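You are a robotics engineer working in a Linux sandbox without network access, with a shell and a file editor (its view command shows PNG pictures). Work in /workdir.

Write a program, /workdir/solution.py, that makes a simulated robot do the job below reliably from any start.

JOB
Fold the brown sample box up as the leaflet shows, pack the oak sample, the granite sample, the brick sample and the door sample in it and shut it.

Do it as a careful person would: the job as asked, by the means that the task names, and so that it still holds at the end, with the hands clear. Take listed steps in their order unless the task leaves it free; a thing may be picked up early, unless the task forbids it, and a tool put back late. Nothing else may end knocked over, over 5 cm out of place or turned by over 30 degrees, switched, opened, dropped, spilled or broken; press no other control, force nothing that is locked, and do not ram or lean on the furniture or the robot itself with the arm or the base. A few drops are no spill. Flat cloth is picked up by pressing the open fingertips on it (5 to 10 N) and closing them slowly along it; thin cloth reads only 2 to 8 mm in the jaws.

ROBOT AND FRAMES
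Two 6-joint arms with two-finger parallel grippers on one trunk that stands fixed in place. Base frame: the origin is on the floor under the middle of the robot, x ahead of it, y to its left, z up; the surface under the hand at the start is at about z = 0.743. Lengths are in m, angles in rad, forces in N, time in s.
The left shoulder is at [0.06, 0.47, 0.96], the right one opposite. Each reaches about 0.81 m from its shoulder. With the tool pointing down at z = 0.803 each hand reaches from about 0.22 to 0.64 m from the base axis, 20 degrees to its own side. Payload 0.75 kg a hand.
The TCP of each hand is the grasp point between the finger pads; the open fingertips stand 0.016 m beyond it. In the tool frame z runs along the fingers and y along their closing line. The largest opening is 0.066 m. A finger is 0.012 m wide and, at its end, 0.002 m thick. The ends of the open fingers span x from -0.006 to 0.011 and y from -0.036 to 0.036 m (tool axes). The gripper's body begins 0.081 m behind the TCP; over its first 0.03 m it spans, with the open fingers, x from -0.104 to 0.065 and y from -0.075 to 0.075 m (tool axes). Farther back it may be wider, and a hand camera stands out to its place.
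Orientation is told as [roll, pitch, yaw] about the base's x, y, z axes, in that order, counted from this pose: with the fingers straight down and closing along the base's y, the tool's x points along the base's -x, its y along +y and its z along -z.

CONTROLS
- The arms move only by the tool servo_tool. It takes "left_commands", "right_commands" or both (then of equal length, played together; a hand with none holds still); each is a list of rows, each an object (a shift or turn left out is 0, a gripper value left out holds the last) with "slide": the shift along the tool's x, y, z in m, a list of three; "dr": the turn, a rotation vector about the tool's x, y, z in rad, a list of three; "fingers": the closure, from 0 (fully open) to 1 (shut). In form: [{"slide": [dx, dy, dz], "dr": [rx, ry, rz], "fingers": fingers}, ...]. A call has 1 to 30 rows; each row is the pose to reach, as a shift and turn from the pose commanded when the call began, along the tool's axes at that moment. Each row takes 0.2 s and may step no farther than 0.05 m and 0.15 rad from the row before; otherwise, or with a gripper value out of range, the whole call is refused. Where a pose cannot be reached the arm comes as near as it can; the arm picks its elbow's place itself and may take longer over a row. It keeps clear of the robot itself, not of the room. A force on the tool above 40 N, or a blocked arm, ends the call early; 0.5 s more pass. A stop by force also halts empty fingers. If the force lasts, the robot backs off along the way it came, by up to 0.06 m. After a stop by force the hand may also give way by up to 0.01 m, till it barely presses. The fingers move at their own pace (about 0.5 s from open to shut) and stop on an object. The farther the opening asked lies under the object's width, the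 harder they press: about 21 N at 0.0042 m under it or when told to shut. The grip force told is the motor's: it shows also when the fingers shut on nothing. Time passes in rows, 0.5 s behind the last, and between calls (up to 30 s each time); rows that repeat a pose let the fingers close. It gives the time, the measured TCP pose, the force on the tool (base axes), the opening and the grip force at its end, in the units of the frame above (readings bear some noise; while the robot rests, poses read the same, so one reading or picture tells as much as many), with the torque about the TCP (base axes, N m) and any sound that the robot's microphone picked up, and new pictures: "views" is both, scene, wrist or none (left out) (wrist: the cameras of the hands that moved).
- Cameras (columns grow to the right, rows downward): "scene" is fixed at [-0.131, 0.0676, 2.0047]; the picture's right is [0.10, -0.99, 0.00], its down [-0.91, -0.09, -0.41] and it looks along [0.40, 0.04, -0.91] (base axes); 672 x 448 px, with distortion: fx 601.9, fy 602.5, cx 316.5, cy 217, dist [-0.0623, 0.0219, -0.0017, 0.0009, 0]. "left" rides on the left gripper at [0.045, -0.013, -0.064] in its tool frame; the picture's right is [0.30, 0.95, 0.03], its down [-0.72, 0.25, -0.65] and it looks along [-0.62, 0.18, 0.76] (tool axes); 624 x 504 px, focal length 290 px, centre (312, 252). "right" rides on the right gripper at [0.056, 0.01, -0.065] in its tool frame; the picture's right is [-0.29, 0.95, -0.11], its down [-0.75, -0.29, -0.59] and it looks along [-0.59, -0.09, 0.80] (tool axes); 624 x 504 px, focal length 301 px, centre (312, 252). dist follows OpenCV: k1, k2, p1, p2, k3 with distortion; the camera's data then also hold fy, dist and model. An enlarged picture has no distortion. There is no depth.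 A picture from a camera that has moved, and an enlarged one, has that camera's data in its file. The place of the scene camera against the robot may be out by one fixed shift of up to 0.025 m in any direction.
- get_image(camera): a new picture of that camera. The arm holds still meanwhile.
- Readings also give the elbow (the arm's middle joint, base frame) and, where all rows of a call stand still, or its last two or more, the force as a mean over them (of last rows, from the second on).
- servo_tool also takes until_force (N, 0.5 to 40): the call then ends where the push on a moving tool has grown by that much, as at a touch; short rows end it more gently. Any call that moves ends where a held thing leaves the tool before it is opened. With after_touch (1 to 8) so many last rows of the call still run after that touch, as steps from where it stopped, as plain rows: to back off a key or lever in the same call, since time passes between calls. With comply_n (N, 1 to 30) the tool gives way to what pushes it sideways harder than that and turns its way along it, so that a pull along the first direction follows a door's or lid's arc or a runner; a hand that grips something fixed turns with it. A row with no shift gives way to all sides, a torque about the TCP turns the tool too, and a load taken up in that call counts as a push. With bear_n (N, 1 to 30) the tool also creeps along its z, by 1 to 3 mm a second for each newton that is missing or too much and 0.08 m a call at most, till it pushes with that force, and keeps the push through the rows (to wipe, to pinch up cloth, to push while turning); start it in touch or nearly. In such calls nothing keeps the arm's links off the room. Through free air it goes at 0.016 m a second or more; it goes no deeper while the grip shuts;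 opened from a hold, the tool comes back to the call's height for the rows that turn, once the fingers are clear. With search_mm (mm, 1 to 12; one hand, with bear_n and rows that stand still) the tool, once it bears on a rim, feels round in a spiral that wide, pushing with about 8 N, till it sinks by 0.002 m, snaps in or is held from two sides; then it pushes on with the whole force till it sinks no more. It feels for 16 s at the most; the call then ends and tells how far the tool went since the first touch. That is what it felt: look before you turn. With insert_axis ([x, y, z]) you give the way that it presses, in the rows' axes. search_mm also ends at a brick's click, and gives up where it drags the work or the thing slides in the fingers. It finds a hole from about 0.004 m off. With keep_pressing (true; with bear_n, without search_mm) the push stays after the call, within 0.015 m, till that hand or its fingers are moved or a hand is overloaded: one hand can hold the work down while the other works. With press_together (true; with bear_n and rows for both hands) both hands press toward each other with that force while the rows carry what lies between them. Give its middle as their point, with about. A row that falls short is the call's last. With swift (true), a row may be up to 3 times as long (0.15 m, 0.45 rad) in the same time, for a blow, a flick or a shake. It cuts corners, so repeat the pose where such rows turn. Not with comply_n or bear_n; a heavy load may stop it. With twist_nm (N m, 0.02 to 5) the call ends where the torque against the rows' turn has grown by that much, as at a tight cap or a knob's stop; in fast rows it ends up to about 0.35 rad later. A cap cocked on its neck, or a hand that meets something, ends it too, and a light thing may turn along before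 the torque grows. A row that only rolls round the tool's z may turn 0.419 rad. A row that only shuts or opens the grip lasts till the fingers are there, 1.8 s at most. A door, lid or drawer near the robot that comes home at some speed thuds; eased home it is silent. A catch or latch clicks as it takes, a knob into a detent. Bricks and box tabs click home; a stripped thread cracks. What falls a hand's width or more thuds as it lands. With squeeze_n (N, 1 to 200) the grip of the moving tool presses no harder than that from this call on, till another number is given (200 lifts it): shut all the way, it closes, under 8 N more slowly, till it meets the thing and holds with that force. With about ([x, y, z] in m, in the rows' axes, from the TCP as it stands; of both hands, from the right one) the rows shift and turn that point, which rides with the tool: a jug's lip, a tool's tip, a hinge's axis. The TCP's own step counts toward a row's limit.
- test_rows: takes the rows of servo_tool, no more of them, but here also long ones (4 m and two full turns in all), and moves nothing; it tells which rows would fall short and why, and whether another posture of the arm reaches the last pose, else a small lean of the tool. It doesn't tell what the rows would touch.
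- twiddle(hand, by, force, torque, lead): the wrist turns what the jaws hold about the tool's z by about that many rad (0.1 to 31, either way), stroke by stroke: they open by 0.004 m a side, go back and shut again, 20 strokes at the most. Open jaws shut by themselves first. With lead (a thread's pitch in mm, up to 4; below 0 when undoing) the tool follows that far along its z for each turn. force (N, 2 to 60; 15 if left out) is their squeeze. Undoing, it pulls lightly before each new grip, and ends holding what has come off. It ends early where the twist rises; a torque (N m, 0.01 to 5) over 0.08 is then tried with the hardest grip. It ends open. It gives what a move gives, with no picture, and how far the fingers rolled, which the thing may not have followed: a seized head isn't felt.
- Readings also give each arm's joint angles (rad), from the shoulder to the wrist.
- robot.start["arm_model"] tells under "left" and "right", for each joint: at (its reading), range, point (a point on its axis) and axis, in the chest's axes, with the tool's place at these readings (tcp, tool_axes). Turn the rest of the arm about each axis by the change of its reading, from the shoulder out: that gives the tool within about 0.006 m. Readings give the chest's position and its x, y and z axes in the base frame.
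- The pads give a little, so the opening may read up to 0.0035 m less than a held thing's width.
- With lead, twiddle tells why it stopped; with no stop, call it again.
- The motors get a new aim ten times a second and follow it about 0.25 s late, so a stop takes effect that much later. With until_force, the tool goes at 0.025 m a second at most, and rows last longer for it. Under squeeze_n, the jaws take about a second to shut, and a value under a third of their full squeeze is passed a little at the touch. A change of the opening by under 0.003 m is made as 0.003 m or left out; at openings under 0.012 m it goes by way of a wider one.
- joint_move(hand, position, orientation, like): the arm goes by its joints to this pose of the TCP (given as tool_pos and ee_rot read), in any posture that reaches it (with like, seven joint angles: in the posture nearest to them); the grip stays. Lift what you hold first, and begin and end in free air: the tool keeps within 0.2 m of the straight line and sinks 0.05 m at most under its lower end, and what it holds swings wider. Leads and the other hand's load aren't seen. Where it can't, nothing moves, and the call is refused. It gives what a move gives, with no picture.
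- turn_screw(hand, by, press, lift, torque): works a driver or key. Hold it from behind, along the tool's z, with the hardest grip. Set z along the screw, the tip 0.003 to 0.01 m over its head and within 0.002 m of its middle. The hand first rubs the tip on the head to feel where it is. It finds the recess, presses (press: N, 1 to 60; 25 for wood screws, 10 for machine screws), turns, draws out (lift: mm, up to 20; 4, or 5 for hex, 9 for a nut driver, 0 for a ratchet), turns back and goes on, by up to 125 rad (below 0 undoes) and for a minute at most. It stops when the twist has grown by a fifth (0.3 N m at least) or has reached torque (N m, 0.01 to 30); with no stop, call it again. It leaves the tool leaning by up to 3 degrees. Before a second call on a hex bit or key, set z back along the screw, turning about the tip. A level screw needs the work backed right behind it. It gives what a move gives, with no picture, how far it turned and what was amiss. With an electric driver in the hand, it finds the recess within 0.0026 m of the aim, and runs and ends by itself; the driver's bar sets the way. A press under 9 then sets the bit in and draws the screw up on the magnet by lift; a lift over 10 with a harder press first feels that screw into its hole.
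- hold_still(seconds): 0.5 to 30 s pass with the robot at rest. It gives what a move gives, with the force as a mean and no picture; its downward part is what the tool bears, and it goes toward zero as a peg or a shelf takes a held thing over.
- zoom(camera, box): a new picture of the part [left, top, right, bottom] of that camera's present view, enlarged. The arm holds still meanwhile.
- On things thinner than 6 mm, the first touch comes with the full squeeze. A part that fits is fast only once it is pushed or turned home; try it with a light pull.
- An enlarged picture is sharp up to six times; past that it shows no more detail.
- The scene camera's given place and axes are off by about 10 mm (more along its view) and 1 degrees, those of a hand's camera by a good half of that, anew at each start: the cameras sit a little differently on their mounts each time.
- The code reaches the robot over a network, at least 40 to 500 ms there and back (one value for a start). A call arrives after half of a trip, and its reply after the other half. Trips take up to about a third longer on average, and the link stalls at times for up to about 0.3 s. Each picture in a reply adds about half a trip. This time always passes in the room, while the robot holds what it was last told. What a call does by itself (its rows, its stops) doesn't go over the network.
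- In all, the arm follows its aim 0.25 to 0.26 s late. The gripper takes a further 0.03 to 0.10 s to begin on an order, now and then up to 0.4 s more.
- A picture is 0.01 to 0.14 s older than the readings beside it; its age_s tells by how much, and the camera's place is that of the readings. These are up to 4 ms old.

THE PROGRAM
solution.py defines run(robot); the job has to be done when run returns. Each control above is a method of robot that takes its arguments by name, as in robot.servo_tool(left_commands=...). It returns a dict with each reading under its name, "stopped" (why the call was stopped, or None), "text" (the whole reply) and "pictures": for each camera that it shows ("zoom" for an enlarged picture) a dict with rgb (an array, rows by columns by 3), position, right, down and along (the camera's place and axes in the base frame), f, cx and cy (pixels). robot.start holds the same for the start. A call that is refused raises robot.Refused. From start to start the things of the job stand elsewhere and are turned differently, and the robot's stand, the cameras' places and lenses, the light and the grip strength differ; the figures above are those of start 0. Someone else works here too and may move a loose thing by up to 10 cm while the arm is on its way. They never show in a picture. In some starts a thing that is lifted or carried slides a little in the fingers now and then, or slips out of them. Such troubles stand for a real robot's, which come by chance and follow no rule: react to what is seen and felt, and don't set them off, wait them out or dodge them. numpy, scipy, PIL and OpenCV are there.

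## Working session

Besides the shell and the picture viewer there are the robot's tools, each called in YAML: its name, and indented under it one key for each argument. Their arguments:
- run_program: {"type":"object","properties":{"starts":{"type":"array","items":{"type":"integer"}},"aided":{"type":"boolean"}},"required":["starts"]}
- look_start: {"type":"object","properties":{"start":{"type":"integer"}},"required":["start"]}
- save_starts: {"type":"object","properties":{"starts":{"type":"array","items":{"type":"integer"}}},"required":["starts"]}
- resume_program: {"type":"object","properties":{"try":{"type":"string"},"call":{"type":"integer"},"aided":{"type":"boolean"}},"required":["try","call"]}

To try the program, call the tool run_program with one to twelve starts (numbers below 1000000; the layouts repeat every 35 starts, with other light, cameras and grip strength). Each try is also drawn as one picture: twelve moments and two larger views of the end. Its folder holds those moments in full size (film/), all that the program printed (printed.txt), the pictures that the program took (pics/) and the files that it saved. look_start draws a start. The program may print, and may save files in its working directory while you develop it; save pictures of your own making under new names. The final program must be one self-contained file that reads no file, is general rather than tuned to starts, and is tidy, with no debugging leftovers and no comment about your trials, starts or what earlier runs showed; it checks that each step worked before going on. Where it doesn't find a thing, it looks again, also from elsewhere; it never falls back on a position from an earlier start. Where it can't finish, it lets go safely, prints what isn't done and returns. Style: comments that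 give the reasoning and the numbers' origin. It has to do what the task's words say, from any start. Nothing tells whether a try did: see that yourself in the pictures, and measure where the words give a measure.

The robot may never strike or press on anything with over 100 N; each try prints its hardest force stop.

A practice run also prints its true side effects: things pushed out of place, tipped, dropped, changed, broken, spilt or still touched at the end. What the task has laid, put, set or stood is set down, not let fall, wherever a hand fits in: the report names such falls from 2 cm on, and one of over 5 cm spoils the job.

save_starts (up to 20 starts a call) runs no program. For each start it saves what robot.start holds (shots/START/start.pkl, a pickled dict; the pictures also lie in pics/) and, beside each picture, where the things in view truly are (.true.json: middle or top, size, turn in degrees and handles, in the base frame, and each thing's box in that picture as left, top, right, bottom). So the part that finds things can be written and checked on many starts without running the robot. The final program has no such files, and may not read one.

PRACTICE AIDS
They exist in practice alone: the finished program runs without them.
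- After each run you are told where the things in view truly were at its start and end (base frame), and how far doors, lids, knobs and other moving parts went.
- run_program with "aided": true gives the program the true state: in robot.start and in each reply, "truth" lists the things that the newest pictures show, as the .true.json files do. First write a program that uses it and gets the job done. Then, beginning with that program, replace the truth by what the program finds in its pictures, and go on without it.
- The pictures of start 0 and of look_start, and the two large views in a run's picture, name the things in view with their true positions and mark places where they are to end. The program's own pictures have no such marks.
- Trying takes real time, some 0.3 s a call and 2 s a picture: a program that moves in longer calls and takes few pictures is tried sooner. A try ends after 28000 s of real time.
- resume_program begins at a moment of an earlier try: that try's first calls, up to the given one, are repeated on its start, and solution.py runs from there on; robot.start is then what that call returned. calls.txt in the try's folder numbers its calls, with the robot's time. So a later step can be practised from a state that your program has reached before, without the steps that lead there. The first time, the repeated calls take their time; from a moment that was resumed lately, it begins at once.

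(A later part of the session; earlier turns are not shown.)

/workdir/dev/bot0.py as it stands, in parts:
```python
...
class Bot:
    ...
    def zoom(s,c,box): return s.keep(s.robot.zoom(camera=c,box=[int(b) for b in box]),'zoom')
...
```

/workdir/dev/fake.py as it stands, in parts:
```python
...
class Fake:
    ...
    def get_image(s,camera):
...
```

```bash
cd /workdir && ls runs | tail -30; ls runs/104_start308 runs/104_start308/film; cat dev/harness.py
```

```text
095_start186
096_start187
096_start188
096_start189
096_start190
096_start191
096_start192
096_start193
096_start194
096_start195
096_start196
096_start197
096_start198
098_start192
098_start198
099_start198
100_start198
101_start198
102_start198
103_start192
104_start198
104_start301
104_start302
104_start303
104_start304
104_start305
104_start306
104_start307
104_start308
104_start309
runs/104_start308:
calls.txt
film
film.png
log.pkl
log.txt
meas.pkl
pics
printed.txt
solution.py
states.pkl

runs/104_start308/film:
00_0s.png
01_29s.png
02_73s.png
03_115s.png
04_179s.png
05_285s.png
06_420s.png
07_655s.png
08_767s.png
09_903s.png
10_1132s.png
11_1299s.png
"""Development wrapper: logs calls, truth and states; resumes from saved states."""
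import sys, pickle, glob, time, traceback, functools, copy
import numpy as np
np.set_printoptions(precision=1,suppress=True,linewidth=220)
P=None
def _proxy(): return P
SHORT={'bottom':'b','front wall':'fw','wall top':'wt','inner wall':'iw','back wall':'bw','lid':'l','tuck':'lf','far side':'rs','near side':'ls','far front ear':'rfe','near front ear':'lfe','far back ear':'rbe','near back ear':'lbe','far wing':'rlw','near wing':'llw'}
class Proxy:
    def __init__(s,robot): s.r=robot; s.start=robot.start; s.n=0; s.log=[]; s.truth={}; s.ang={}; s.last=robot.start; s.fmax=0; s.txt=open('log.txt','w'); s.states=[]; s.meas=[]; s.depth=0
    def __reduce__(s): return _proxy,()
    def say(s,*a): a=[{k:round(v) for k,v in x.items() if abs(v)>1} if isinstance(x,dict) else x for x in a]; print(s.n,'%.0fs'%s.last['t'],' '*s.depth,*a,file=s.txt,flush=True)
    def __getattr__(s,name):
        if name.startswith('__'): raise AttributeError(name)
        f=getattr(s.r,name)
        if name=='Refused': return f
        def call(**kw):
            try: r=f(**kw)
            except s.r.Refused as e: s.say('REFUSED',name,str(e)[:200]); raise
            s.n+=1
            if 'left_tool_pos' in r: s.last=r; s.fmax=max(s.fmax,np.linalg.norm(r['left_ft_force']))
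            e={k:v for k,v in r.items() if k!='pictures'}; e['call']=name; e['n']=s.n; e['pictures']={c:{k:v for k,v in p.items() if k!='rgb'} for c,p in r.get('pictures',{}).items()}
            for c,p in r.get('pictures',{}).items(): p['id']=(s.n,c)
            if hasattr(s,'job'): e['at']=s.job.left.aim(); e['st']={h:(a.command.copy(),a.q.copy(),a.drift.copy(),kw.get(h+'_commands',[None])[-1],len(kw.get(h+'_commands',[]))) for h in ('left','right') for a in [getattr(s.job,h)]}
            s.log.append(e)
            for o in r.get('truth') or []:
                s.truth[o['name']]=o
                if 'now' in o: s.ang[''.join(w[0] for w in o['name'].split()[3:])]=o['now']
            if r.get('stopped'): s.say('STOP',r['stopped'][:110])
            for l in r['text'].split('\n'):
                if 'heard' in l or 'reach' in l: s.say('!',l[:170])
            return r
        return call
def fmt(a):
    if isinstance(a,(float,np.floating)): return '%.1f'%a
    if isinstance(a,np.ndarray) and a.shape==(4,4): return str(a[:3,3].round())
    if hasattr(a,'values') and not callable(a.values): return str(a.values[:3].round())
    if callable(a): return ''
    if isinstance(a,(tuple,list)): return ' '.join(map(fmt,a))
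    return str(a)[:40]
def state(job):
    b=job.box; T=P.truth.get('brown sample box'); L=P.__dict__.setdefault('shown',{}); o=[]
    for n,k in SHORT.items():
        v=(b[n],P.ang.get(k,np.nan))
        if max(abs(np.nan_to_num(np.subtract(v,L.get(n,(0,0))))))>2: L[n]=np.nan_to_num(v); o.append('%s=%.0f/%.0f'%(k,*v))
    return ' '.join(['%.0f %.0f %.1f'%tuple(b.values[:3])]+(['(d%.0f,%.0f,%.0f t%s)'%(*(b.values[:3]-[T['centre'][0]*1e3,T['centre'][1]*1e3,T['yaw']]),T.get('tilt'))] if T else [])+o).replace('/nan','')
def nearest(s):
    o=[(np.linalg.norm(np.array(o['centre'][:2])*1e3-s.values[:2]),n,o) for n,o in P.truth.items() if n.endswith('sample') and 'goal' not in n]
    if not o: return ''
    d,n,o=min(o,key=lambda x:x[0]); return '%s d%s %.0f size%s'%(n[:5],(s.values[:2]-np.array(o['centre'][:2])*1e3).round(),(s.values[2]-o['yaw']+90)%180-90,np.array(o.get('size',0))*1e3) if d<40 else '-'
def instrument(M):
    def traced(cls,name,after=None,before=True):
        f=getattr(cls,name,None)
        if f is None: return
        @functools.wraps(f)
        def g(*a,**k):
            if before: P.say(name,fmt([getattr(x,'side',x) for x in a[1:]])); P.depth+=1
            try: r=f(*a,**k)
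            except M.Setback as e:
                if not hasattr(e,'told'): e.told=1; P.say('SETBACK in',name,str(e)[:100])
                raise
            finally: P.depth-=before
            if after: after(r,*a)
            return r
        setattr(cls,name,g)
    def looked(r,job,*a): P.say('look',state(job),'n%d %.2f F%.0f'%(P.fit.points,P.fit.share,P.fmax)); P.fmax=0; keep()
    def measured(r,views,box,*a): P.fit=r if P.__dict__.get('fitn')!=P.n or r.points*r.share**3>P.fit.points*P.fit.share**3 else P.fit; P.fitn=P.n; P.meas.append(dict(n=P.n,share=r.share,points=r.points,views=[(v.lens,v.eye,np.packbits(v.clear>0)) for v in views],box=(box.values.copy(),box.z),args=a,out=r.thing.values.copy(),ang=dict(P.ang),truth=dict(P.truth)))
    for n in [n for c in M.Job.__mro__[:-1] for n,f in vars(c).items() if callable(f) and n[0]!='_' and n not in ('steps','over_slots','hangs','pinch','steady','stop_steadying','withdraw','lid_gap','expect','rests','best_rest','free_round','from_box','room_for','in_tray','hemmed_in','look_in_tray','count_as_packed','release','reach_for','handle','let_creep','lean_share','work','park','travel','picture','scene','view_from','look','hover','handles','choose','approach','for_samples','samples_in','sight_blank','touch_blank','find_blank','attempt')]: traced(M.Job,n)
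    traced(M.Job,'look',looked,False); traced(M,'measure',measured,False)
    traced(M,'in_place',lambda r,*a:r<.8 and P.say('in_place %.2f'%r),False)
    traced(M,'fit_sample',lambda r,*a:P.say('sample',r.thing.values,r.points,'%.2f'%r.share,M.is_sample(r,.5),nearest(r.thing)),False)
    traced(M,'find_in_tray',lambda r,v,b,s:P.say('tray',M.moved(M.inv(b.pose),r[0].pose[:3,3])[:2].round(),'%.2f'%r[1]),False)
    traced(M.Job,'hangs',lambda r,*a:P.say('hangs',r,' '.join('%.2f(%d)'%(m['share'],m['points']) for m in P.meas[-2:]),'t%s'%P.truth['brown sample box'].get('tilt')),False)
    traced(M.Job,'take',lambda r,j,a,*b:P.say('took dz %.1f'%(a.at()-a.aim())[2,3]),False)
    traced(M.Arm,'bear',lambda r,*a:None,False)
    traced(M.Room,'choose',lambda r,*a:P.say('choose',r[0].round(),*r[1],'lee %.0f'%r[2]),False)
    traced(M,'lid_rise',lambda r,*a:P.say('lid_gap',r),False)
    traced(M,'sighting_of',lambda r,*a:r or P.say('no sighting'),False)
    traced(M,'find_leaflet',lambda r,*a:P.say('leaflet',fmt(r)),False)
def keep():
    j=copy.copy(P.job)
    for k in ('sightings','scene_view'): j.__dict__.pop(k,None)
    P.states.append((P.n,P.last['t'],np.array(P.last['left_tool_pos']),P.step,pickle.dumps(j),dict(P.ang)))
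def main(M,until=99,extra=None,step=None):
    instrument(M)
    def run(robot):
        global P; P=Proxy(robot); P.step=0; t0=time.time()
        if robot.start['t']<.5: P.job=M.Job(P)
        else:
            for f in sorted(glob.glob('/workdir/runs/*/states.pkl'))[::-1]:
                m=[s for s in pickle.load(open(f,'rb')) if abs(robot.start['t']-s[1])<1.5 and abs(s[2]-robot.start['left_tool_pos']).max()<.002]
                if m: P.n,_,_,P.step,j,P.ang=m[-1]; P.job=pickle.loads(j); break
        for k,v in vars(M.Job(P)).items() if 'left' in robot.start.get('pictures',{}) and 'right' in robot.start['pictures'] else dict(outcomes=[{}],packed=[],carried=None).items(): P.job.__dict__.setdefault(k,v)
        for a in (P.job.left,P.job.right): a.__dict__.setdefault('clicks',2*P.job.__dict__.get('front_locked',0))
        if step is not None: P.step=step
        try:
            for P.step,(_,f) in list(enumerate(P.job.steps()))[P.step:until]:
                if P.n: keep()
                P.job.attempt(_,f)
            P.step=max(P.step,min(until,len(list(P.job.steps())))); keep()
            if extra: extra(P.job,P)
            P.say('DONE',state(P.job))
        except Exception: P.say('FAILED',[(f.name,f.lineno) for f in traceback.extract_tb(sys.exc_info()[2]) if f.name!='g'][-5:],repr(sys.exc_info()[1])[:300])
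        finally:
            P.say('real %.0fs cpu %.0fs'%(time.time()-t0,time.process_time()))
            for n in ('log','states','meas'): pickle.dump(getattr(P,n),open(n+'.pkl','wb'))
    return run
def spy(M):
    """Pictures with truth all through the roll."""
    roll=M.Job.roll_front; follow=M.Arm.follow
    def peek(job):
        a=job.left; v=job.picture(a); v.seek_card(a.card_colour); T=P.truth; o=a.opening()
        b=T['brown sample box']; true=M.lying([b['centre'][0]*1e3,b['centre'][1]*1e3,b['yaw']],job.box.z)
        if P.off is None: P.off=job.box.pose@M.inv(true); P.crease=job.box.crease('front wall')
        C=M.inv(P.crease); loc=lambda n:M.moved(C@P.off,np.array(T['brown sample box '+n]['centre'])*1e3)[0]
        tips=M.moved(C@a.at(),[[0,o/2,0],[0,-o/2,0]])[:,::2]
        if P.flip is None: P.flip=1 if tips[0,0]>tips[1,0] else -1
        tips=tips[::P.flip]; aim=M.moved(C@a.aim(),[0,0,0])[::2]
        P.say('spy %.0f %.0f %.0f'%tuple(P.ang.get(k,-1) for k in ('fw','wt','iw')),'foot %.0f top %.0f seen %.0f'%(M.moved(C@P.off@true,[0,-81.5,0])[0],loc('wall top'),0),'out',tips[0].round(),'in',tips[1].round(),'dz %.0f F %.0f'%(tips.mean(0)[1]-aim[1],a.reading('ft_force')[2]),'t%s'%b.get('tilt'))
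    def f(a,ways,*x,**k):
        follow(a,ways,*x,**k)
        if P.__dict__.get('rolling') and sys._getframe(1).f_code.co_name in ('roll_front','keep_height','bear'):
            P.count+=1
            if P.count<=3 or P.count%EVERY==0 and P.count<32: peek(P.job)
    def r(job):
        P.rolling,P.off,P.flip,P.count=True,None,None,0
        try: return roll(job)
        finally: P.rolling=False
    M.Job.roll_front=r; M.Arm.follow=f
EVERY=2
def adopt(M,run,step,box,until=99,prepare=None):
    """Go on from a moment of an unaided try, with the calibration of a logged try on the same start."""
    instrument(M)
    def go(robot):
        global P; P=Proxy(robot)
        P.job=pickle.loads([s for s in pickle.load(open(f'/workdir/runs/{run}/states.pkl','rb')) if s[3]==step][0][4])
        for a in (P.job.left,P.job.right): a.reply=robot.start; a.restart()
        P.job.box.values[:3]=box[0]; P.job.box=P.job.box.folded(box[1]); P.step=step
        try:
            if prepare: prepare(P.job)
            P.job.look()
            for P.step,(_,f) in list(enumerate(P.job.steps()))[step:until]: keep(); P.job.attempt(_,f)
            P.say('DONE',state(P.job))
        except Exception: P.say('FAILED',traceback.format_exc()[-600:])
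        finally:
            for n in ('log','states','meas'): pickle.dump(getattr(P,n),open(n+'.pkl','wb'))
    return go
```

```bash
cd /workdir && cat src/p6_room.py src/p2_arm.py
```

```text
# --------------------------------------------------------------------------------------------------------- planning

# Joint ranges to plan in: short of the stops, of a stretched elbow and of a straight wrist, which flips.
EASY_LOW, EASY_HIGH = np.array([-2.9, -1.7, -1.05, -2.4, 0.2, -2.9]), np.array([2.9, 1.15, 1.47, 2.4, 2.1, 2.9])
# A step can be done with the hand leaning along the crease, and with either finger outermost.
Style = namedtuple("Style", "lean flip")
Choice = namedtuple("Choice", "place style leeway")


def across(crease, style, point, direction, offset=0.0, along=0.0):
    """The pose of a hand that closes across a crease.  Seen along the crease, the hand stands in this direction
    from its fingertips, and the point lies offset from the middle between them, toward the smaller angles."""
    back, out = np.array([cos(direction), 0, sin(direction)]), np.array([sin(direction), 0, -cos(direction)])
    return crease @ hand_pose(np.array([point[0], along, point[1]]) - offset * out,
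                              -back * cos(style.lean) - Y * sin(style.lean), style.flip * out)


def slant(poses):
    return np.degrees(np.arccos(np.clip(-poses[..., 2, 2], -1, 1)))


def sweep(make, keys, n=8):
    """Ways made from rows of values, with n even steps from each row to the next."""
    rows = [keys[0]] + [row for a, b in zip(keys, keys[1:]) for row in np.linspace(a, b, n + 1)[1:]]
    return [make(*row) for row in rows]


def forearm(arm, poses):
    """For each hand pose, where the elbow is and which way the forearm runs from it."""
    elbow = SHOULDER[arm.side] + Rotation.from_euler("ZY", posture(arm.side, poses)[:, :2]).apply(UPPER_ARM)
    return elbow[:, None], unit(poses[:, :3, 3] - HAND * poses[:, :3, 2] - elbow)[:, None]


def forearm_gap(arm, poses, points):
    """For each hand pose, how far its set of points is from the forearm, which is some 70 mm thick."""
    elbow, along = forearm(arm, poses)
    points = points - elbow
    return norm(points - along * np.clip((points * along).sum(-1, keepdims=True), 0, FOREARM), axis=-1).min(-1) - 35


def balls(arm, poses):
    """For each hand pose, the middles of balls that make up the hand and the forearm."""
    elbow, along = forearm(arm, poses)
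    return np.concatenate([moved(poses, HAND_BALLS), elbow + along * np.arange(100, FOREARM, 35)[:, None]], 1)


def body_gap(points):
    """How far points are, at least, from the robot's platform and from the arms' feet on it.  What stands too
    high under the platform jams there, so height counts fourfold."""
    x, y, z = np.moveaxis(points, -1, 0)
    from_axis = np.hypot(x - SHOULDER["left"][0], abs(y) - SHOULDER["left"][1])
    return np.minimum(np.maximum(x - PLATFORM_FRONT, np.maximum(z - PLATFORM_TOP, 4 * (PLATFORM_UNDER - z))),
                      np.maximum(from_axis - 120, abs(z - 910) - 90))


def hull_of(points):
    return cv2.convexHull(points[:, :2].astype(np.float32))[:, 0].astype(float)


def depth_in(hull, points):
    """How far points are within a convex outline, seen from above."""
    inward = unit(np.roll(hull, -1, 0) - hull) @ [[0, 1], [-1, 0]]
    return (points[..., :2] @ inward.T - (hull * inward).sum(1)).min(-1)


def yielding(leeway):
    """Card gives way where it brushes against something, so the room that it lacks counts half."""
    return np.maximum(leeway, leeway / 2)


class Room:
    """What the hands and the box have to keep clear of, and how far the table is known to reach."""

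    def __init__(self, blank):
        # The blank's rim may stand out a little over the table's edge.
        self.z, self.samples, self.ground = blank.z, [], 0.9 * blank.corners()[:, :2] + 0.1 * blank.values[:2]
        self.bears(self.ground)
        # Till it is found, the leaflet is taken to stand right behind the blank.
        self.leaflet = Leaflet([*moved(blank.pose, 165 * X)[:2], blank.values[2]], blank.z)

    def bears(self, points):
        """The table is convex, so it reaches at least round all that has been seen to stand on it."""
        self.ground = hull_of(np.r_[self.ground, points[:, :2]])

    def footing(self, points):
        return depth_in(self.ground, points)

    def gap(self, points):
        """How far points are, at least, from the robot's body, the leaflet and the samples."""
        x, y, z = np.moveaxis(moved(inv(self.leaflet.pose), points), -1, 0)
        before = (z * LEAFLET_BACK - x * LEAFLET_UP) / np.hypot(LEAFLET_BACK, LEAFLET_UP)
        gaps = [body_gap(points), np.maximum(before, np.maximum(abs(y) - LEAFLET_HALF, z - LEAFLET_UP))]
        for sample in self.samples:
            x, y, z = np.moveaxis(abs(moved(inv(sample.pose), points)) - sample.values[3:] * (0.5, 0.5, 1), -1, 0)
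            gaps.append(np.maximum(x, np.maximum(y, z)))
        return np.minimum.reduce(gaps)

    def leeway(self, arm, poses):
        """By how much a row of hand poses, or each of a stack of such rows, could be off before the hand comes
        within 10 mm of something or a joint leaves its easy range.  A radian counts as 150 mm."""
        q = posture(arm.side, poses) - arm.error[:6]
        swing = abs(np.diff(q, axis=-2)).max((-1, -2), initial=0)
        joints = np.minimum(np.minimum(q - EASY_LOW, EASY_HIGH - q).min((-1, -2)), 1.8 - swing)
        points = moved(poses, HAND_OUTLINE)
        on_table = points[..., 2:, 2].min((-1, -2)) < self.z + 2
        # The robot stops a hand 15 mm from its body, and goes by the readings in that.
        near_body = hand_pose((260, SHOULDER[arm.side][1] / 2, PLATFORM_TOP))
        misread = chain(arm.side, arm.joints(near_body))[0] @ inv(near_body)
        away = poses[..., None, :3, 3] - near_body[:3, 3]
        gap = np.minimum(self.gap(points), body_gap(moved(misread, points - away) + away) - 5)
        return np.minimum(150 * joints, gap.min((-1, -2)) - 10) - 100 * on_table

    def standing(self, places, points):
        """The like for points of the box, in its own frame, with the box at these places."""
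        def at(poses):
            return np.minimum(yielding(self.gap(moved(poses, points)).min(-1) - 6),
                              self.footing(moved(poses, PANELS["bottom"].pieces[0])).min(-1) + 10)

        return in_parts(at, lying(places, self.z))

    def choose(self, arm, box, plan, leans, other_leeway, places):
        """The place of the box and the style that leave a step the most leeway, and that leeway.  Beyond 15 mm
        more is no better; then it counts not to lean the hand and not to move the box, or not far.  Further needs
        are told by other_leeway(box's pose, hand's poses), which is asked only where it can matter."""
        def worth(leeway):
            return min(3 * leeway, leeway, 15)

        def rim(corners):
            return moved(local, np.linspace(corners[:-2:2], corners[2::2], 3, endpoint=False).reshape(-1, 3))

        def some(ways):
            return [ways[k] for k in sorted(set(np.linspace(0, len(ways) - 1, 13).round().astype(int)))]

        here, local, shape = box.values[:3], inv(box.pose), box.corners()
        lifted = {k: rim(way.box) for k, way in enumerate(some(plan(box, Style(0, 1)))) if way.box is not None}
        places = np.r_[[here], places]
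        room = np.minimum.reduce([self.standing(places, points) for points in [rim(shape), *lifted.values()]])
        for share in (0.25, 0.5, 0.75):  # The way there may be as tight as the present place.
            passing = self.standing(here + share * (places - here), rim(shape))
            room -= 100 * (passing < min(passing[0], 0) - 1)
        keep = (room > -10) | (np.arange(len(room)) == 0)
        places, room, options = places[keep], room[keep], []
        boxes = lying(places, self.z)
        effort = np.r_[0, 9 + 0.02 * norm((places - here)[1:] * (1, 1, 5), axis=1)]
        for style in map(Style._make, product(leans, (1, -1))):
            ways = some(plan(box, style))
            poses = boxes[:, None] @ local @ np.array([way.pose for way in ways])
            pressing = moved(poses[:, [way.press > 0 for way in ways]], HAND_OUTLINE[:2])
            leeways = np.minimum.reduce(
                [room, in_parts(partial(self.leeway, arm), poses), self.footing(pressing).min((-1, -2), initial=99)]
                + [yielding(forearm_gap(arm, poses[:, k], moved(boxes, points))) for k, points in lifted.items()])
            options += zip(leeways, effort + 0.35 * abs(style.lean), places, poses, repeat(style))
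        best, most = None, -np.inf
        for leeway, cost, place, poses, style in sorted(options, key=lambda option: option[1] - worth(option[0])):
            if worth(leeway) - cost <= most or best and leeway < -20:
                break
            leeway = min(leeway, other_leeway(lying(place, self.z), poses))
            if worth(leeway) - cost > most:
                best, most = Choice(place, style, leeway), worth(leeway) - cost
        return best
# ------------------------------------------------------------------------------------------------------------- arms

# Link lengths and joint ranges as robot.start["arm_model"] tells them.  The joints are counted here as waist,
# shoulder, elbow, forearm roll, wrist pitch and wrist roll, all zero with the forearm and the hand level.
SHOULDER = {"left": np.array([60, 469.8, 960]), "right": np.array([60, -470.2, 960])}
UPPER_ARM, FOREARM, HAND = np.array([59.55, 0, 300]), 300.0, 215.74
TIP_BEYOND_TCP, WIDEST = 16.0, 66.0
LOWEST = np.array([-3.054, -1.815, -1.536, -3.054, -1.832, -3.054])
HIGHEST = np.array([3.054, 1.221, 1.536, 3.054, 2.199, 3.054])
HAND_LEVEL = np.array([[0, 0, 1.0], [0, 1, 0], [-1, 0, 0]])
HAND_DOWN = np.diag([-1.0, 1, -1])
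# The hand's outline in its own frame: the open fingers, their rail, what stands out to either side, the wrist.
HAND_OUTLINE = np.concatenate([grid([0], (-36, 36), [0]), grid((-24, 24), (-50, 50), [-60]),
                               grid((-22, 22), (-75, 75), (-88, -127)), grid([65], (-25, 25), (-78, -127)),
                               grid([-104], (-22, 22), (-115, -150)), grid((-35, 35), (-35, 35), (-170, -245))])
# The same as balls, for the gap between the two arms.
BALL = 33.0
HAND_BALLS = np.concatenate([grid([0], [0], range(-245, -30, 30)), grid([0], (-50, -25, 25, 50), [-105]),
                             grid((25, 45), [0], [-100]), grid((-30, -55, -85), [0], [-132])])
# How the soft joints follow, from commands compared with readings: their stiffness (N m/rad), their droop under
# the arm's weight (rad/N m) and the lag that friction leaves (rad, the shoulder's growing with its load).
STIFFNESS = np.array([43, 265, 227, 78, 37, 10.4])
DROOP = np.array([0, 2.1, 2.5, 9, 3, 0]) / 1e3
FRICTION, FRICTION_BY_LOAD = np.array([2, 3.7, 7, 2.5, 3.7, 3]) / 1e3, np.array([0, 1.15, 0, 0, 0, 0]) / 1e3

# One point of a hand's way: its pose, its opening (None: as it is), how hard it is to press down and, if it has
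# lifted a large part of the box there, the box's corners.
Way = namedtuple("Way", "pose width press box", defaults=(None, 0.0, None))


def chain(side, q):
    """The hand's pose, and a point on each joint's axis and that axis."""
    waist = rotation(Z * q[0])
    upper = waist @ rotation(Y * q[1])
    fore = upper @ rotation(Y * q[2]) @ rotation(X * q[3])
    hand = fore @ rotation(Y * q[4]) @ rotation(X * q[5])
    shoulder = SHOULDER[side]
    elbow = shoulder + upper @ UPPER_ARM
    wrist = elbow + FOREARM * fore[:, 0]
    return (pose(hand @ HAND_LEVEL, wrist + HAND * hand[:, 0]),
            np.array([shoulder, shoulder, elbow, wrist, wrist, wrist]),
            np.array([Z, waist[:, 1], waist[:, 1], fore[:, 0], fore[:, 1], hand[:, 0]]))


def posture(side, T):
    """Joint angles for a pose or a stack of poses, elbow up.  Out of reach, the arm comes out stretched."""
    wrist = T[..., :3, 3] - HAND * T[..., :3, 2] - SHOULDER[side]
    upper, kink = norm(UPPER_ARM), np.arctan2(UPPER_ARM[0], UPPER_ARM[2])
    far = np.clip(norm(wrist, axis=-1), 50, upper + FOREARM - 1)
    waist = np.arctan2(wrist[..., 1], wrist[..., 0])
    shoulder = (np.arctan2(norm(wrist[..., :2], axis=-1), wrist[..., 2]) - kink
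                - np.arccos((upper ** 2 + far ** 2 - FOREARM ** 2) / (2 * upper * far)))
    elbow = np.pi / 2 + kink - np.arccos((upper ** 2 + FOREARM ** 2 - far ** 2) / (2 * upper * FOREARM))
    fore = Rotation.from_euler("ZY", np.stack([waist, shoulder + elbow], -1).reshape(-1, 2)).inv().as_matrix()
    M = fore.reshape(waist.shape + (3, 3)) @ T[..., :3, :3] @ HAND_LEVEL.T
    return np.stack([waist, shoulder, elbow, np.arctan2(M[..., 1, 0], -M[..., 2, 0]),
                     np.arccos(np.clip(M[..., 0, 0], -1, 1)), np.arctan2(M[..., 0, 1], M[..., 0, 2])], -1)


def loads(side, q):
    """Joint torques (N m) from the arm's own weight, and from one newton along x, y and z at the fingertips."""
    T, points, axes = chain(side, q)

    def per_newton(at, last_joint):
        return np.cross(axes, at - points) * (np.arange(6) <= last_joint)[:, None] / 1e3

    # Weights (N) and their places, estimated from the size of the links.
    weights = [(7.75, points[1] + 0.7 * (points[2] - points[1]), 1),
               (7.16, points[2] + 0.62 * (points[3] - points[2]), 2),
               (1.13, points[3] + 47 * T[:3, 2], 4), (8.34, points[3] + 110 * T[:3, 2] - 12 * T[:3, 0], 5)]
    return sum(w * per_newton(at, joint) @ -Z for w, at, joint in weights), per_newton(T[:3, 3], 5)


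def camera_pose(picture):
    axes = np.column_stack([picture["right"], picture["down"], picture["along"]])
    return pose(Rotation.from_matrix(axes).as_matrix(), 1e3 * np.array(picture["position"]))


class Arm:
    """One arm, moved in true poses: what the readings miss and what the soft joints lose is made up for."""

    # The error of the readings is told by each joint's offset (rad) and bend under load (rad/N m), and by the
    # camera's shift and turn on its mount.  These are their likely sizes, from the robot's description.
    ERROR_SIZE = np.r_[[0.03, 0.03, 0.03, 0.08, 0.05, 0.05], [0.003] * 6, [5.0] * 3, [0.01] * 3]

    def __init__(self, robot, side):
        self.robot, self.side, self.reply = robot, side, robot.start
        self.error = np.zeros(18)
        self.mount = inv(self.read()) @ camera_pose(robot.start["pictures"][side])
        self.clicks, self.squeeze = 0, 200
        self.card_colour = self.table_colour = None
        self.restart()

    def restart(self):
        """Go on from where the arm is.  Rows count from the commanded pose, which can only be estimated."""
        self.q = posture(self.side, self.read())
        # Which way each joint last went, and what the readings have shown to be wanting in angle and in force.
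        self.drift, self.trim, self.surplus = np.zeros(6), np.zeros(6), np.zeros(3)
        self.command, self.command_known = self.order(), False

    def reading(self, name):
        return np.array(self.reply[f"{self.side}_{name}"])

    def read(self):
        axes = Rotation.from_euler("xyz", self.reading("ee_rot")).as_matrix() @ HAND_DOWN
        return pose(axes, 1e3 * self.reading("tool_pos")) @ shift(TIP_BEYOND_TCP * Z)

    def opening(self):
        return 1e3 * float(self.reading("opening"))

    def true(self, q):
        return chain(self.side, q + self.error[:6] + self.error[6:12] * loads(self.side, q)[0])[0]

    def joints(self, T):
        q = posture(self.side, T) - self.error[:6]
        return np.clip(q - self.error[6:12] * loads(self.side, q)[0], LOWEST + 0.03, HIGHEST - 0.03)

    def at(self):
        return self.true(posture(self.side, self.read()))

    def aim(self):
        return self.true(self.q)

    def camera(self, q):
        return self.true(q) @ self.mount @ nudge(self.error[12:])

    def friction(self):
        return FRICTION + FRICTION_BY_LOAD * abs(loads(self.side, self.q)[0])

    def order(self, press=0.0):
        """The pose of the TCP to command so that the joints come to rest at self.q and the hand presses down."""
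        weight, lever = loads(self.side, self.q)
        give = lever @ (self.surplus * min(press / 10, 1) - press * Z) / STIFFNESS
        q = self.q - DROOP * weight + self.friction() * self.drift + self.trim + give
        return chain(self.side, q)[0] @ shift(-TIP_BEYOND_TCP * Z)

    def follow(self, ways, pace=25.0, planted=False, holding=False, **options):
        """Move through the ways, pace mm a row at most.  A planted hand stands still on the table, where
        an allowance for friction would only add to its force."""
        rows, last, here = [], self.command, self.aim()
        for way in ways:
            for T in straight(here, way.pose, pace, 5.5):
                q = self.joints(T)
                # Friction swings round within about 3 mrad; a trim holds only near where it was found.
                self.drift = np.zeros(6) if planted else np.clip(self.drift + (q - self.q) / 0.003, -1, 1)
                self.trim *= 0 if planted else np.exp(-abs(q - self.q) / 0.1)
                self.q = q
                rows += [(C, way.width) for C in straight(last, self.order(way.press), pace + 4, 8)]
                last = rows[-1][0]
            here = way.pose
        self.play(rows, holding, **options)

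    def play(self, rows, holding=False, **options):
        while rows:
            batch, back = [], inv(self.command)
            for C, width in rows[:30]:
                D = back @ C
                batch.append({"slide": (D[:3, 3] / 1e3).tolist(),
                              "dr": Rotation.from_matrix(D[:3, :3]).as_rotvec().tolist()})
                if width is not None:
                    batch[-1]["fingers"] = float(np.clip(1 - width / WIDEST, 0, 1))
            self.reply = self.robot.servo_tool(**{self.side + "_commands": batch}, squeeze_n=self.squeeze,
                                               **options)
            self.clicks += "".join(re.findall(r"heard:.*", self.reply["text"])).count("click")
            stopped = self.reply["stopped"] or "short by" in self.reply["text"] and "a pose was out of reach"
            if not stopped:
                self.command, rows = rows[len(batch) - 1][0], rows[30:]
                continue
            planned = self.q, self.drift, self.trim, self.surplus
            self.restart()
            if holding or "held thing left" not in stopped:
                raise Setback(stopped)
            # Card that slides out of the fingers is part of several folds: go on from that row.
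            self.q, self.drift, self.trim, self.surplus = planned
            rows = rows[min(int(re.search(r"row (\d+)", stopped)[1]), len(rows) - 1):]
            rows[:1] = [(C, rows[0][1]) for C in straight(self.command, rows[0][0], 30, 8)]

    def move(self, T, width=None, press=0.0, **options):
        self.follow([Way(T, width, press)], **options)

    def bear(self, ways, least, most, per_call=2, **options):
        """Follow the ways in short calls, and keep the pressing force within bounds.  Left alone it is up to
        10 N off; sideways, up to 5 N of the reading is the joints' friction."""
        for k in range(0, len(ways), per_call):
            self.follow(ways[k:k + per_call], **options)
            force = self.reading("ft_force")
            excess = force - np.clip(force, (-5, -5, least), (5, 5, most))
            self.surplus = np.clip(self.surplus + (0.5, 0.5, 0.8) * excess, -14, 14)

    def keep_height(self, ways, press):
        """Follow the ways in short calls, pressing as hard as it takes to keep the fingertips down on them."""
        for k in range(0, len(ways), 4):
            self.follow([way._replace(press=press) for way in ways[k:k + 4]])
            press = np.clip(press + 1.2 * (self.at() - self.aim())[2, 3], 0, 25)  # The arm gives 1 mm to 1.2 N.

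    def rise(self, by, **options):
        self.move(raised(self.aim(), by), **options)

    def let_go(self, width, back):
        """Open the fingers and draw them back along themselves."""
        self.follow([Way(self.aim(), width)] * 3 + [Way(self.aim() @ shift(-back * Z))], pace=12)

    def fingers(self, width):
        self.play([(self.command, width)] * 3)

    def settle(self, within=1.5, holding=False):
        """Take out what friction has left between the aim and the readings."""
        for _ in range(7):
            if norm(self.at()[:3, 3] - self.aim()[:3, 3]) < within:
                break
            lead = self.friction() * self.drift + self.trim + self.q - posture(self.side, self.read())
            self.drift = np.clip(lead / self.friction(), -1, 1)
            self.trim = np.clip(lead - self.friction() * self.drift, -0.02, 0.02)
            self.play([(self.order(), None)] * 2, holding)

    def travel(self, T, height, width=None, holding=False):
        """Go up till the whole hand is above this height, across, and down to T."""
        A, B = (raised(P, max(0, height - moved(P, HAND_OUTLINE)[:, 2].min())) for P in (self.aim(), T))
        if not self.command_known:
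            # A move by the joints names its pose outright, so the commanded pose is known from then on.
            self.move(A)
            self.reply = self.robot.joint_move(
                hand=self.side, position=(self.command[:3, 3] / 1e3).tolist(),
                orientation=Rotation.from_matrix(self.command[:3, :3] @ HAND_DOWN).as_euler("xyz").tolist())
            self.command_known = True
        # The hand turns as evenly moving joints would turn it, which keeps the wrist within its ranges.
        qa, qb = self.joints(A), self.joints(B)
        n = int(max(abs(qb - qa).sum() / 0.2, norm(B[:3, 3] - A[:3, 3]) / 24)) + 2
        across = [pose(self.true(q)[:3, :3], p)
                  for q, p in zip(np.linspace(qa, qb, n), np.linspace(A[:3, 3], B[:3, 3], n))]
        self.surplus = np.zeros(3)
        # After a fast move the arm needs two more rows to catch up.
        self.follow([Way(A)] + [Way(P, width) for P in across[1:] + [T] * 3], holding=holding)
```

```bash
cd /workdir && cut -c1-170 runs/104_start308/log.txt | grep -v spy | head -80; grep -v "^ *$" runs/096_start194/printed.txt | cut -c1-250 | head
```

```text
0 0s  survey 
56 170s   leaflet [539. 384.  20.] 4.5
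68 196s  clear_workplace 
68 196s   clear  120 175
68 196s    find_samples 
79 231s     sample [ 387.2 -153.9   84.7   71.5   50.    20.5] 168 0.97 True door  d[-3.  4.] -0 size[72. 49. 18.]
79 231s     sample [ 374.  -151.7   84.8   65.2   21.9   45. ] 79 0.57 True door  d[-16.   6.] -0 size[72. 49. 18.]
79 231s     sample [408.3 -29.7  59.7  69.4  44.   20.5] 118 1.00 True oak s d[-3.  5.] -0 size[69. 44. 23.]
79 231s     sample [399.1 -27.   60.1  65.4  24.9  45. ] 54 0.58 True oak s d[-12.   8.] 0 size[69. 44. 23.]
79 231s     sample [602.4 -32.  171.5  64.9  41.2  20.4] 92 1.00 True brick d[-3.  6.] 1 size[66. 43. 19.]
79 231s     sample [600.7 -42.  171.1  65.   23.1  45. ] 52 0.59 True brick d[-4. -4.] 0 size[66. 43. 19.]
79 231s     sample [566.  106.2  89.7  60.4  41.5  20.5] 55 1.00 True grani d[-3.  7.] -0 size[62. 43. 19.]
79 231s     sample [557.9 105.7  90.2  60.7  25.4  45. ] 39 0.74 True grani d[-11.   7.] 0 size[62. 43. 19.]
79 231s     sample [ 658.2 -319.5  152.    68.    43.9   20.5] 13 0.59 False -
79 231s     sample [ 640.1 -305.5   60.1   69.1   20.7   45. ] 15 0.47 False -
80 236s  fold_flap far side 85 88 147
80 236s   pry_up far side
80 236s    choose [335. 218.  13.] 0 1 lee 17
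102 270s    hangs False 1.00(90) 0.26(21) t0
107 285s   look 332 217 12.9 (d-5,4,-0 t0) rs=5/5 n145 0.99 F28
107 285s   pry_up far side
107 285s    choose [332. 217.  13.] 0 1 lee 15
131 333s    hangs False 1.00(85) 0.32(26) t0
136 348s   look 325 217 12.7 (d-4,3,-0 t0) rs=22/22 n140 0.97 F27
136 348s   bend far side 146.7
136 348s    choose [325. 217.  13.] 0 1 lee 11
152 410s   look 327 217 12.8 (d-4,3,-0 t0) rs=87/87 rfe=-9/-10 rbe=-9/-11 n124 0.98 F18
152 410s  fold_flap near side 85 88 147
152 410s   pry_up near side
152 410s    choose [395. 320.  32.] 0 -1 lee 16
152 410s    slide_to [395. 320.  32.]
155 422s     in_place 0.75
165 446s    look 395 323 32.5 (d-4,6,1 t0) n400 0.92 F5
165 446s    choose [395. 323.  33.] 0 -1 lee 14
187 484s    hangs False 1.00(95) 0.36(25) t0
192 499s   look 397 324 32.8 (d-5,6,1 t0) ls=6/5 rbe=-12/-10 n399 0.91 F31
192 499s   pry_up near side
192 499s    choose [397. 324.  33.] 0 -1 lee 11
211 530s    STOP stopped in row 1 (left hand): the force on the tool passed its limit at 40 N (the readings are from after the 
211 530s    SETBACK in bear stopped in row 1 (left hand): the force on the tool passed its limit at 40 N (the readings are from 
211 530s  let_go 
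218 545s  look 399 326 32.9 (d-5,6,1 t0) ls=10/9 n399 0.92 F33
218 545s  fold_flap near side 85 88 147
218 545s   pry_up near side
218 545s    choose [399. 326.  33.] 0 -1 lee 9
239 581s    STOP stopped in row 1 (left hand): the force on the tool passed its limit at 40 N (the readings are from after the 
239 581s    SETBACK in bear stopped in row 1 (left hand): the force on the tool passed its limit at 40 N (the readings are from 
239 581s  let_go 
246 597s  look 404 330 33.4 (d-5,7,0 t0) ls=22/21 n377 0.89 F31
246 597s  fold_flap near side 85 88 147
246 597s   bend near side 146.7
246 597s    choose [395. 320.  32.] 0 -1 lee 16
246 597s    slide_to [395. 320.  32.]
248 606s     in_place 0.78
258 628s    look 397 319 32.0 (d-4,6,-0 t0) n403 0.94 F6
258 628s    choose [397. 319.  32.] 0 -1 lee 15
274 690s   look 398 319 32.3 (d-5,5,0 t0) ls=86/86 lfe=-9/-8 lbe=-9/-9 n416 0.89 F17
274 690s  fold_ear far front ear 77 85
274 690s   turn_ear far front ear 141.7
274 690s    choose [365. 320.  16.] 0 1 lee 18
274 690s    slide_to [365. 320.  16.]
276 698s     in_place 0.76
285 718s    look 367 318 17.2 (d-4,4,0 t0) n174 0.94 F6
285 718s    choose [367. 318.  17.] 0 1 lee 11
309 788s   look 369 321 16.5 (d-6,5,1 t0) rfe=84/83 n169 0.99 F7
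309 788s  fold_ear near front ear 77 85
309 788s   turn_ear near front ear 141.7
309 788s    choose [350. 260.   8.] 0 1 lee 15
309 788s    slide_to [350. 260.   8.]
321 820s    look 350 257 8.3 (d-4,3,0 t0) lbe=-7/-9 n334 0.93 F5
321 820s    choose [350. 257.   8.] 0 1 lee 15
324 830s    in_place 0.78
345 891s   look 350 257 8.5 (d-3,3,1 t0) ls=84/85 lfe=85/84 n329 0.94 F5
345 891s  raise_front 
345 891s   tip_forward 
345 891s    choose [365. 260.   8.] 0 1 lee -3
345 891s    choose [369. 260.   6.] 0 1 lee -2
345 891s    slide_to [369. 260.   6.]
357 923s    look 368 259 6.5 (d-5,3,1 t0) n256 0.97 F6
357 923s    choose [368. 259.   7.] 0 1 lee -2
Setback while trying to find the box: stopped in row 2 (left hand): the force on the tool passed its limit at 40 N (the readings are from after the stop); the commanded pose is now the measured one.
The box is folded, packed and shut.
```

View /workdir/runs/104_start308/film.png

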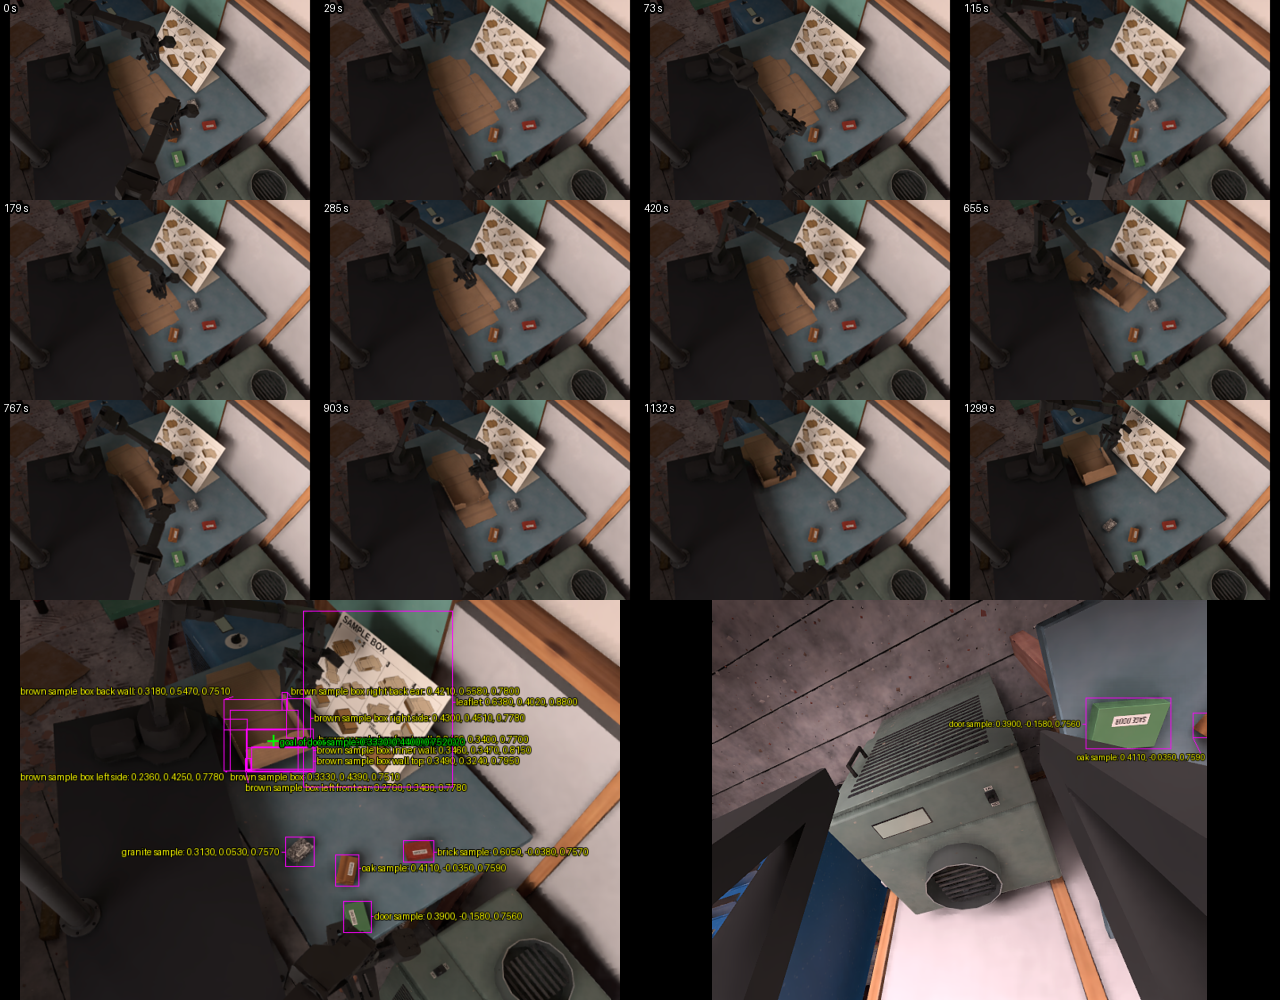

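```bash
cd /workdir; cut -c1-170 runs/104_start308/log.txt | sed -n 80,110p; cat tmp/probe.py; sed -n 355,385p runs/104_start308/calls.txt | cut -c1-120
```

```text
357 923s    choose [368. 259.   7.] 0 1 lee -2
357 923s    choose [368. 259.   7.] 0 1 lee -2
386 997s   look 372 225 6.3 (d-4,4,0 t6) fw=43/49 bw=0/-13 l=0/3 rs=78/84 rfe=76/82 lbe=-11/-8 n529 0.69 F25
386 997s  lock_front 
386 997s   roll_front 
386 997s    choose [335. 400.   8.] 16 -1 lee 16
386 997s    slide_to [335. 400.   8.]
402 1044s    look 333 398 8.6 (d-6,3,1 t5) rs=82/87 rfe=76/85 n507 0.72 F6
402 1044s    choose [333. 398.   9.] 16 -1 lee 18
404 1054s    in_place 0.76
407 1059s    spy 49 0 0 foot 0 top 43 seen -4 out [63. 39.] in [42. 61.] dz -1 F -3 t5
411 1073s    spy 91 65 9 foot 16 top 13 seen 24 out [-2. 62.] in [-3. 59.] dz -0 F 18 t0
413 1075s    spy 91 82 7 foot 9 top 6 seen 16 out [-10.  57.] in [-16.  44.] dz -4 F 14 t0
417 1081s    spy 90 80 9 foot 6 top 3 seen 8 out [-14.  58.] in [-63.  29.] dz 1 F 4 t0
421 1088s    spy 90 89 9 foot 3 top 0 seen 6 out [-18.  56.] in [-56.  77.] dz -1 F 6 t0
425 1093s    spy 83 89 10 foot 1 top 5 seen -18 out [-15.  57.] in [-32.  62.] dz 0 F 3 t1
430 1098s    spy 90 86 9 foot -4 top -8 seen -2 out [-30.  58.] in [-56.  53.] dz -3 F -0 t1
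434 1103s    spy 86 89 10 foot -4 top -2 seen 4 out [ 1. 77.] in [-56.  55.] dz -0 F -1 t1
438 1107s    spy 84 89 11 foot -3 top -1 seen 4 out [ 8. 34.] in [-54.  54.] dz 0 F 2 t1
442 1114s    spy 88 97 27 foot -20 top -21 seen -16 out [-17.  36.] in [-54.  38.] dz -1 F 6 t0
445 1120s    STOP stopped in row 2 (left hand): the held thing left the tool; the commanded pose is now the measured one
447 1121s    spy 89 97 62 foot -23 top -26 seen -20 out [-21.  17.] in [-48.  14.] dz -1 F 6 t0
448 1132s    SETBACK in roll_front forced 2
448 1132s  let_go 
455 1146s  look 331 419 8.4 (d-2,-20,0 t1) fw=79/52 wt=90/57 iw=99/34 bw=0/-4 l=0/0 rs=86/87 rfe=85/85 n305 0.89 F19
455 1146s  lock_front 
455 1146s   roll_front 
455 1146s    choose [335. 340.   0.] 0 -1 lee -212
455 1146s    choose [327. 340.   6.] 0 -1 lee -212
455 1146s    make_room   -211.5
455 1146s     choose [335. 340.   0.] 0 -1 lee -212
import numpy as np
def run(robot):
    s=robot.start
    print({k:np.round(v,4).tolist() for k,v in s.items() if k.startswith('left_') and k not in ('left_elbow',)})
    T={}
    for c in ('left','scene'):
        r=robot.get_image(camera=c)
        for o in r.get('truth') or []: T[o['name']]=o
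    print([(n[17:],o.get('now')) for n,o in T.items() if any(k in n for k in ('front','wall top','inner'))], T['brown sample box']['centre'],T['brown sample box']['yaw'],T['brown sample box'].get('tilt'))
355 918.4 s get_image
356 922.8 s servo_tool
357 923.0 s get_image
358 933.2 s servo_tool
359 933.4 s get_image
360 935.1 s servo_tool
361 937.3 s servo_tool
362 938.8 s servo_tool
363 940.4 s servo_tool
364 941.9 s servo_tool
365 943.5 s servo_tool
366 945.0 s servo_tool
367 946.6 s servo_tool
368 948.1 s servo_tool
369 949.7 s servo_tool
370 951.2 s servo_tool
371 952.2 s servo_tool
372 962.9 s hold_still
373 965.2 s servo_tool
374 967.6 s servo_tool
375 968.5 s servo_tool
376 970.1 s servo_tool
377 972.0 s servo_tool
378 978.9 s servo_tool
379 981.1 s servo_tool
380 981.3 s get_image
381 985.5 s servo_tool
382 985.7 s get_image
383 991.2 s servo_tool
384 991.4 s get_image
385 996.6 s servo_tool
```

```bash
cd /workdir && head -75 runs/096_start194/calls.txt | cut -c1-160; ls runs/096_start194 runs/096_start194/film; ls runs/096_start194/pics | head -30
```

```text
1 0.1 s get_image
2 1.1 s servo_tool
3 1.9 s joint_move
4 6.7 s servo_tool
5 7.5 s servo_tool
6 8.2 s joint_move
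7 11.8 s servo_tool
8 11.9 s get_image
9 14.6 s servo_tool
10 14.7 s get_image
11 19.5 s servo_tool
12 19.5 s get_image
13 26.6 s servo_tool
14 28.0 s servo_tool
15 28.1 s get_image
16 34.3 s servo_tool
17 34.4 s get_image
18 40.0 s servo_tool
19 40.1 s get_image
20 45.0 s servo_tool
21 45.1 s get_image
22 51.2 s servo_tool
23 51.3 s get_image
24 56.8 s servo_tool
25 56.9 s get_image
26 63.9 s servo_tool
27 66.3 s servo_tool
28 66.4 s get_image
29 72.2 s servo_tool
30 72.3 s get_image
31 72.9 s get_image
32 79.6 s servo_tool
33 80.8 s servo_tool
34 86.0 s servo_tool
35 86.1 s get_image
36 90.3 s servo_tool
37 90.3 s get_image
38 97.8 s servo_tool
39 99.2 s servo_tool
40 99.3 s get_image
41 105.3 s servo_tool
42 105.3 s get_image
43 113.2 s servo_tool
44 117.4 s servo_tool
45 117.5 s get_image
46 125.1 s servo_tool
47 126.5 s servo_tool
48 126.5 s get_image
49 132.9 s servo_tool
50 133.0 s get_image
51 138.7 s servo_tool
52 139.6 s servo_tool
53 140.4 s joint_move
54 147.1 s servo_tool
55 150.4 s servo_tool
56 150.5 s get_image
57 156.4 s servo_tool
58 156.5 s get_image
59 164.0 s servo_tool
60 166.1 s servo_tool
61 169.7 s servo_tool
62 170.4 s joint_move
63 174.2 s servo_tool
64 175.4 s servo_tool
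65 176.4 s servo_tool
66 179.6 s servo_tool
67 180.8 s servo_tool
68 182.0 s servo_tool
69 184.2 s servo_tool
70 184.2 s get_image
71 185.3 s servo_tool
72 186.1 s joint_move
73 187.7 s servo_tool
74 190.1 s servo_tool
75 190.9 s joint_move
runs/096_start194:
calls.txt
film
film.png
pics
printed.txt
solution.py

runs/096_start194/film:
00_0s.png
01_40s.png
02_125s.png
03_193s.png
04_308s.png
05_483s.png
06_752s.png
07_933s.png
08_1169s.png
09_1447s.png
10_1979s.png
11_2301s.png
000_left.json
000_left.png
000_right.json
000_right.png
000_scene.json
000_scene.png
001_scene.json
001_scene.png
010_scene.json
010_scene.png
012_left.json
012_left.png
015_left.json
015_left.png
019_left.json
019_left.png
022_left.json
022_left.png
025_left.json
025_left.png
028_left.json
028_left.png
031_left.json
031_left.png
034_left.json
034_left.png
038_left.json
038_left.png
041_left.json
041_left.png
```

```bash
cd /workdir && cat > tmp/probe.py <<'E'
import numpy as np
def run(robot):
    s=robot.start
    print({k:np.round(v,3).tolist() for k,v in s.items() if k.startswith('left_')})
    T={}
    for c in ('left','scene'):
        r=robot.get_image(camera=c)
        for o in r.get('truth') or []: T[o['name']]=o
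    robot.zoom(camera='scene',box=[130,110,330,290])
    print([(n[17:],o.get('now'),o['centre']) for n,o in T.items() if any(k in n for k in ('lid','back wall','wing'))], T['brown sample box']['centre'],T['brown sample box']['yaw'],T['brown sample box'].get('tilt'))
E
cp tmp/probe.py solution.py
```

```text
(no output)
```

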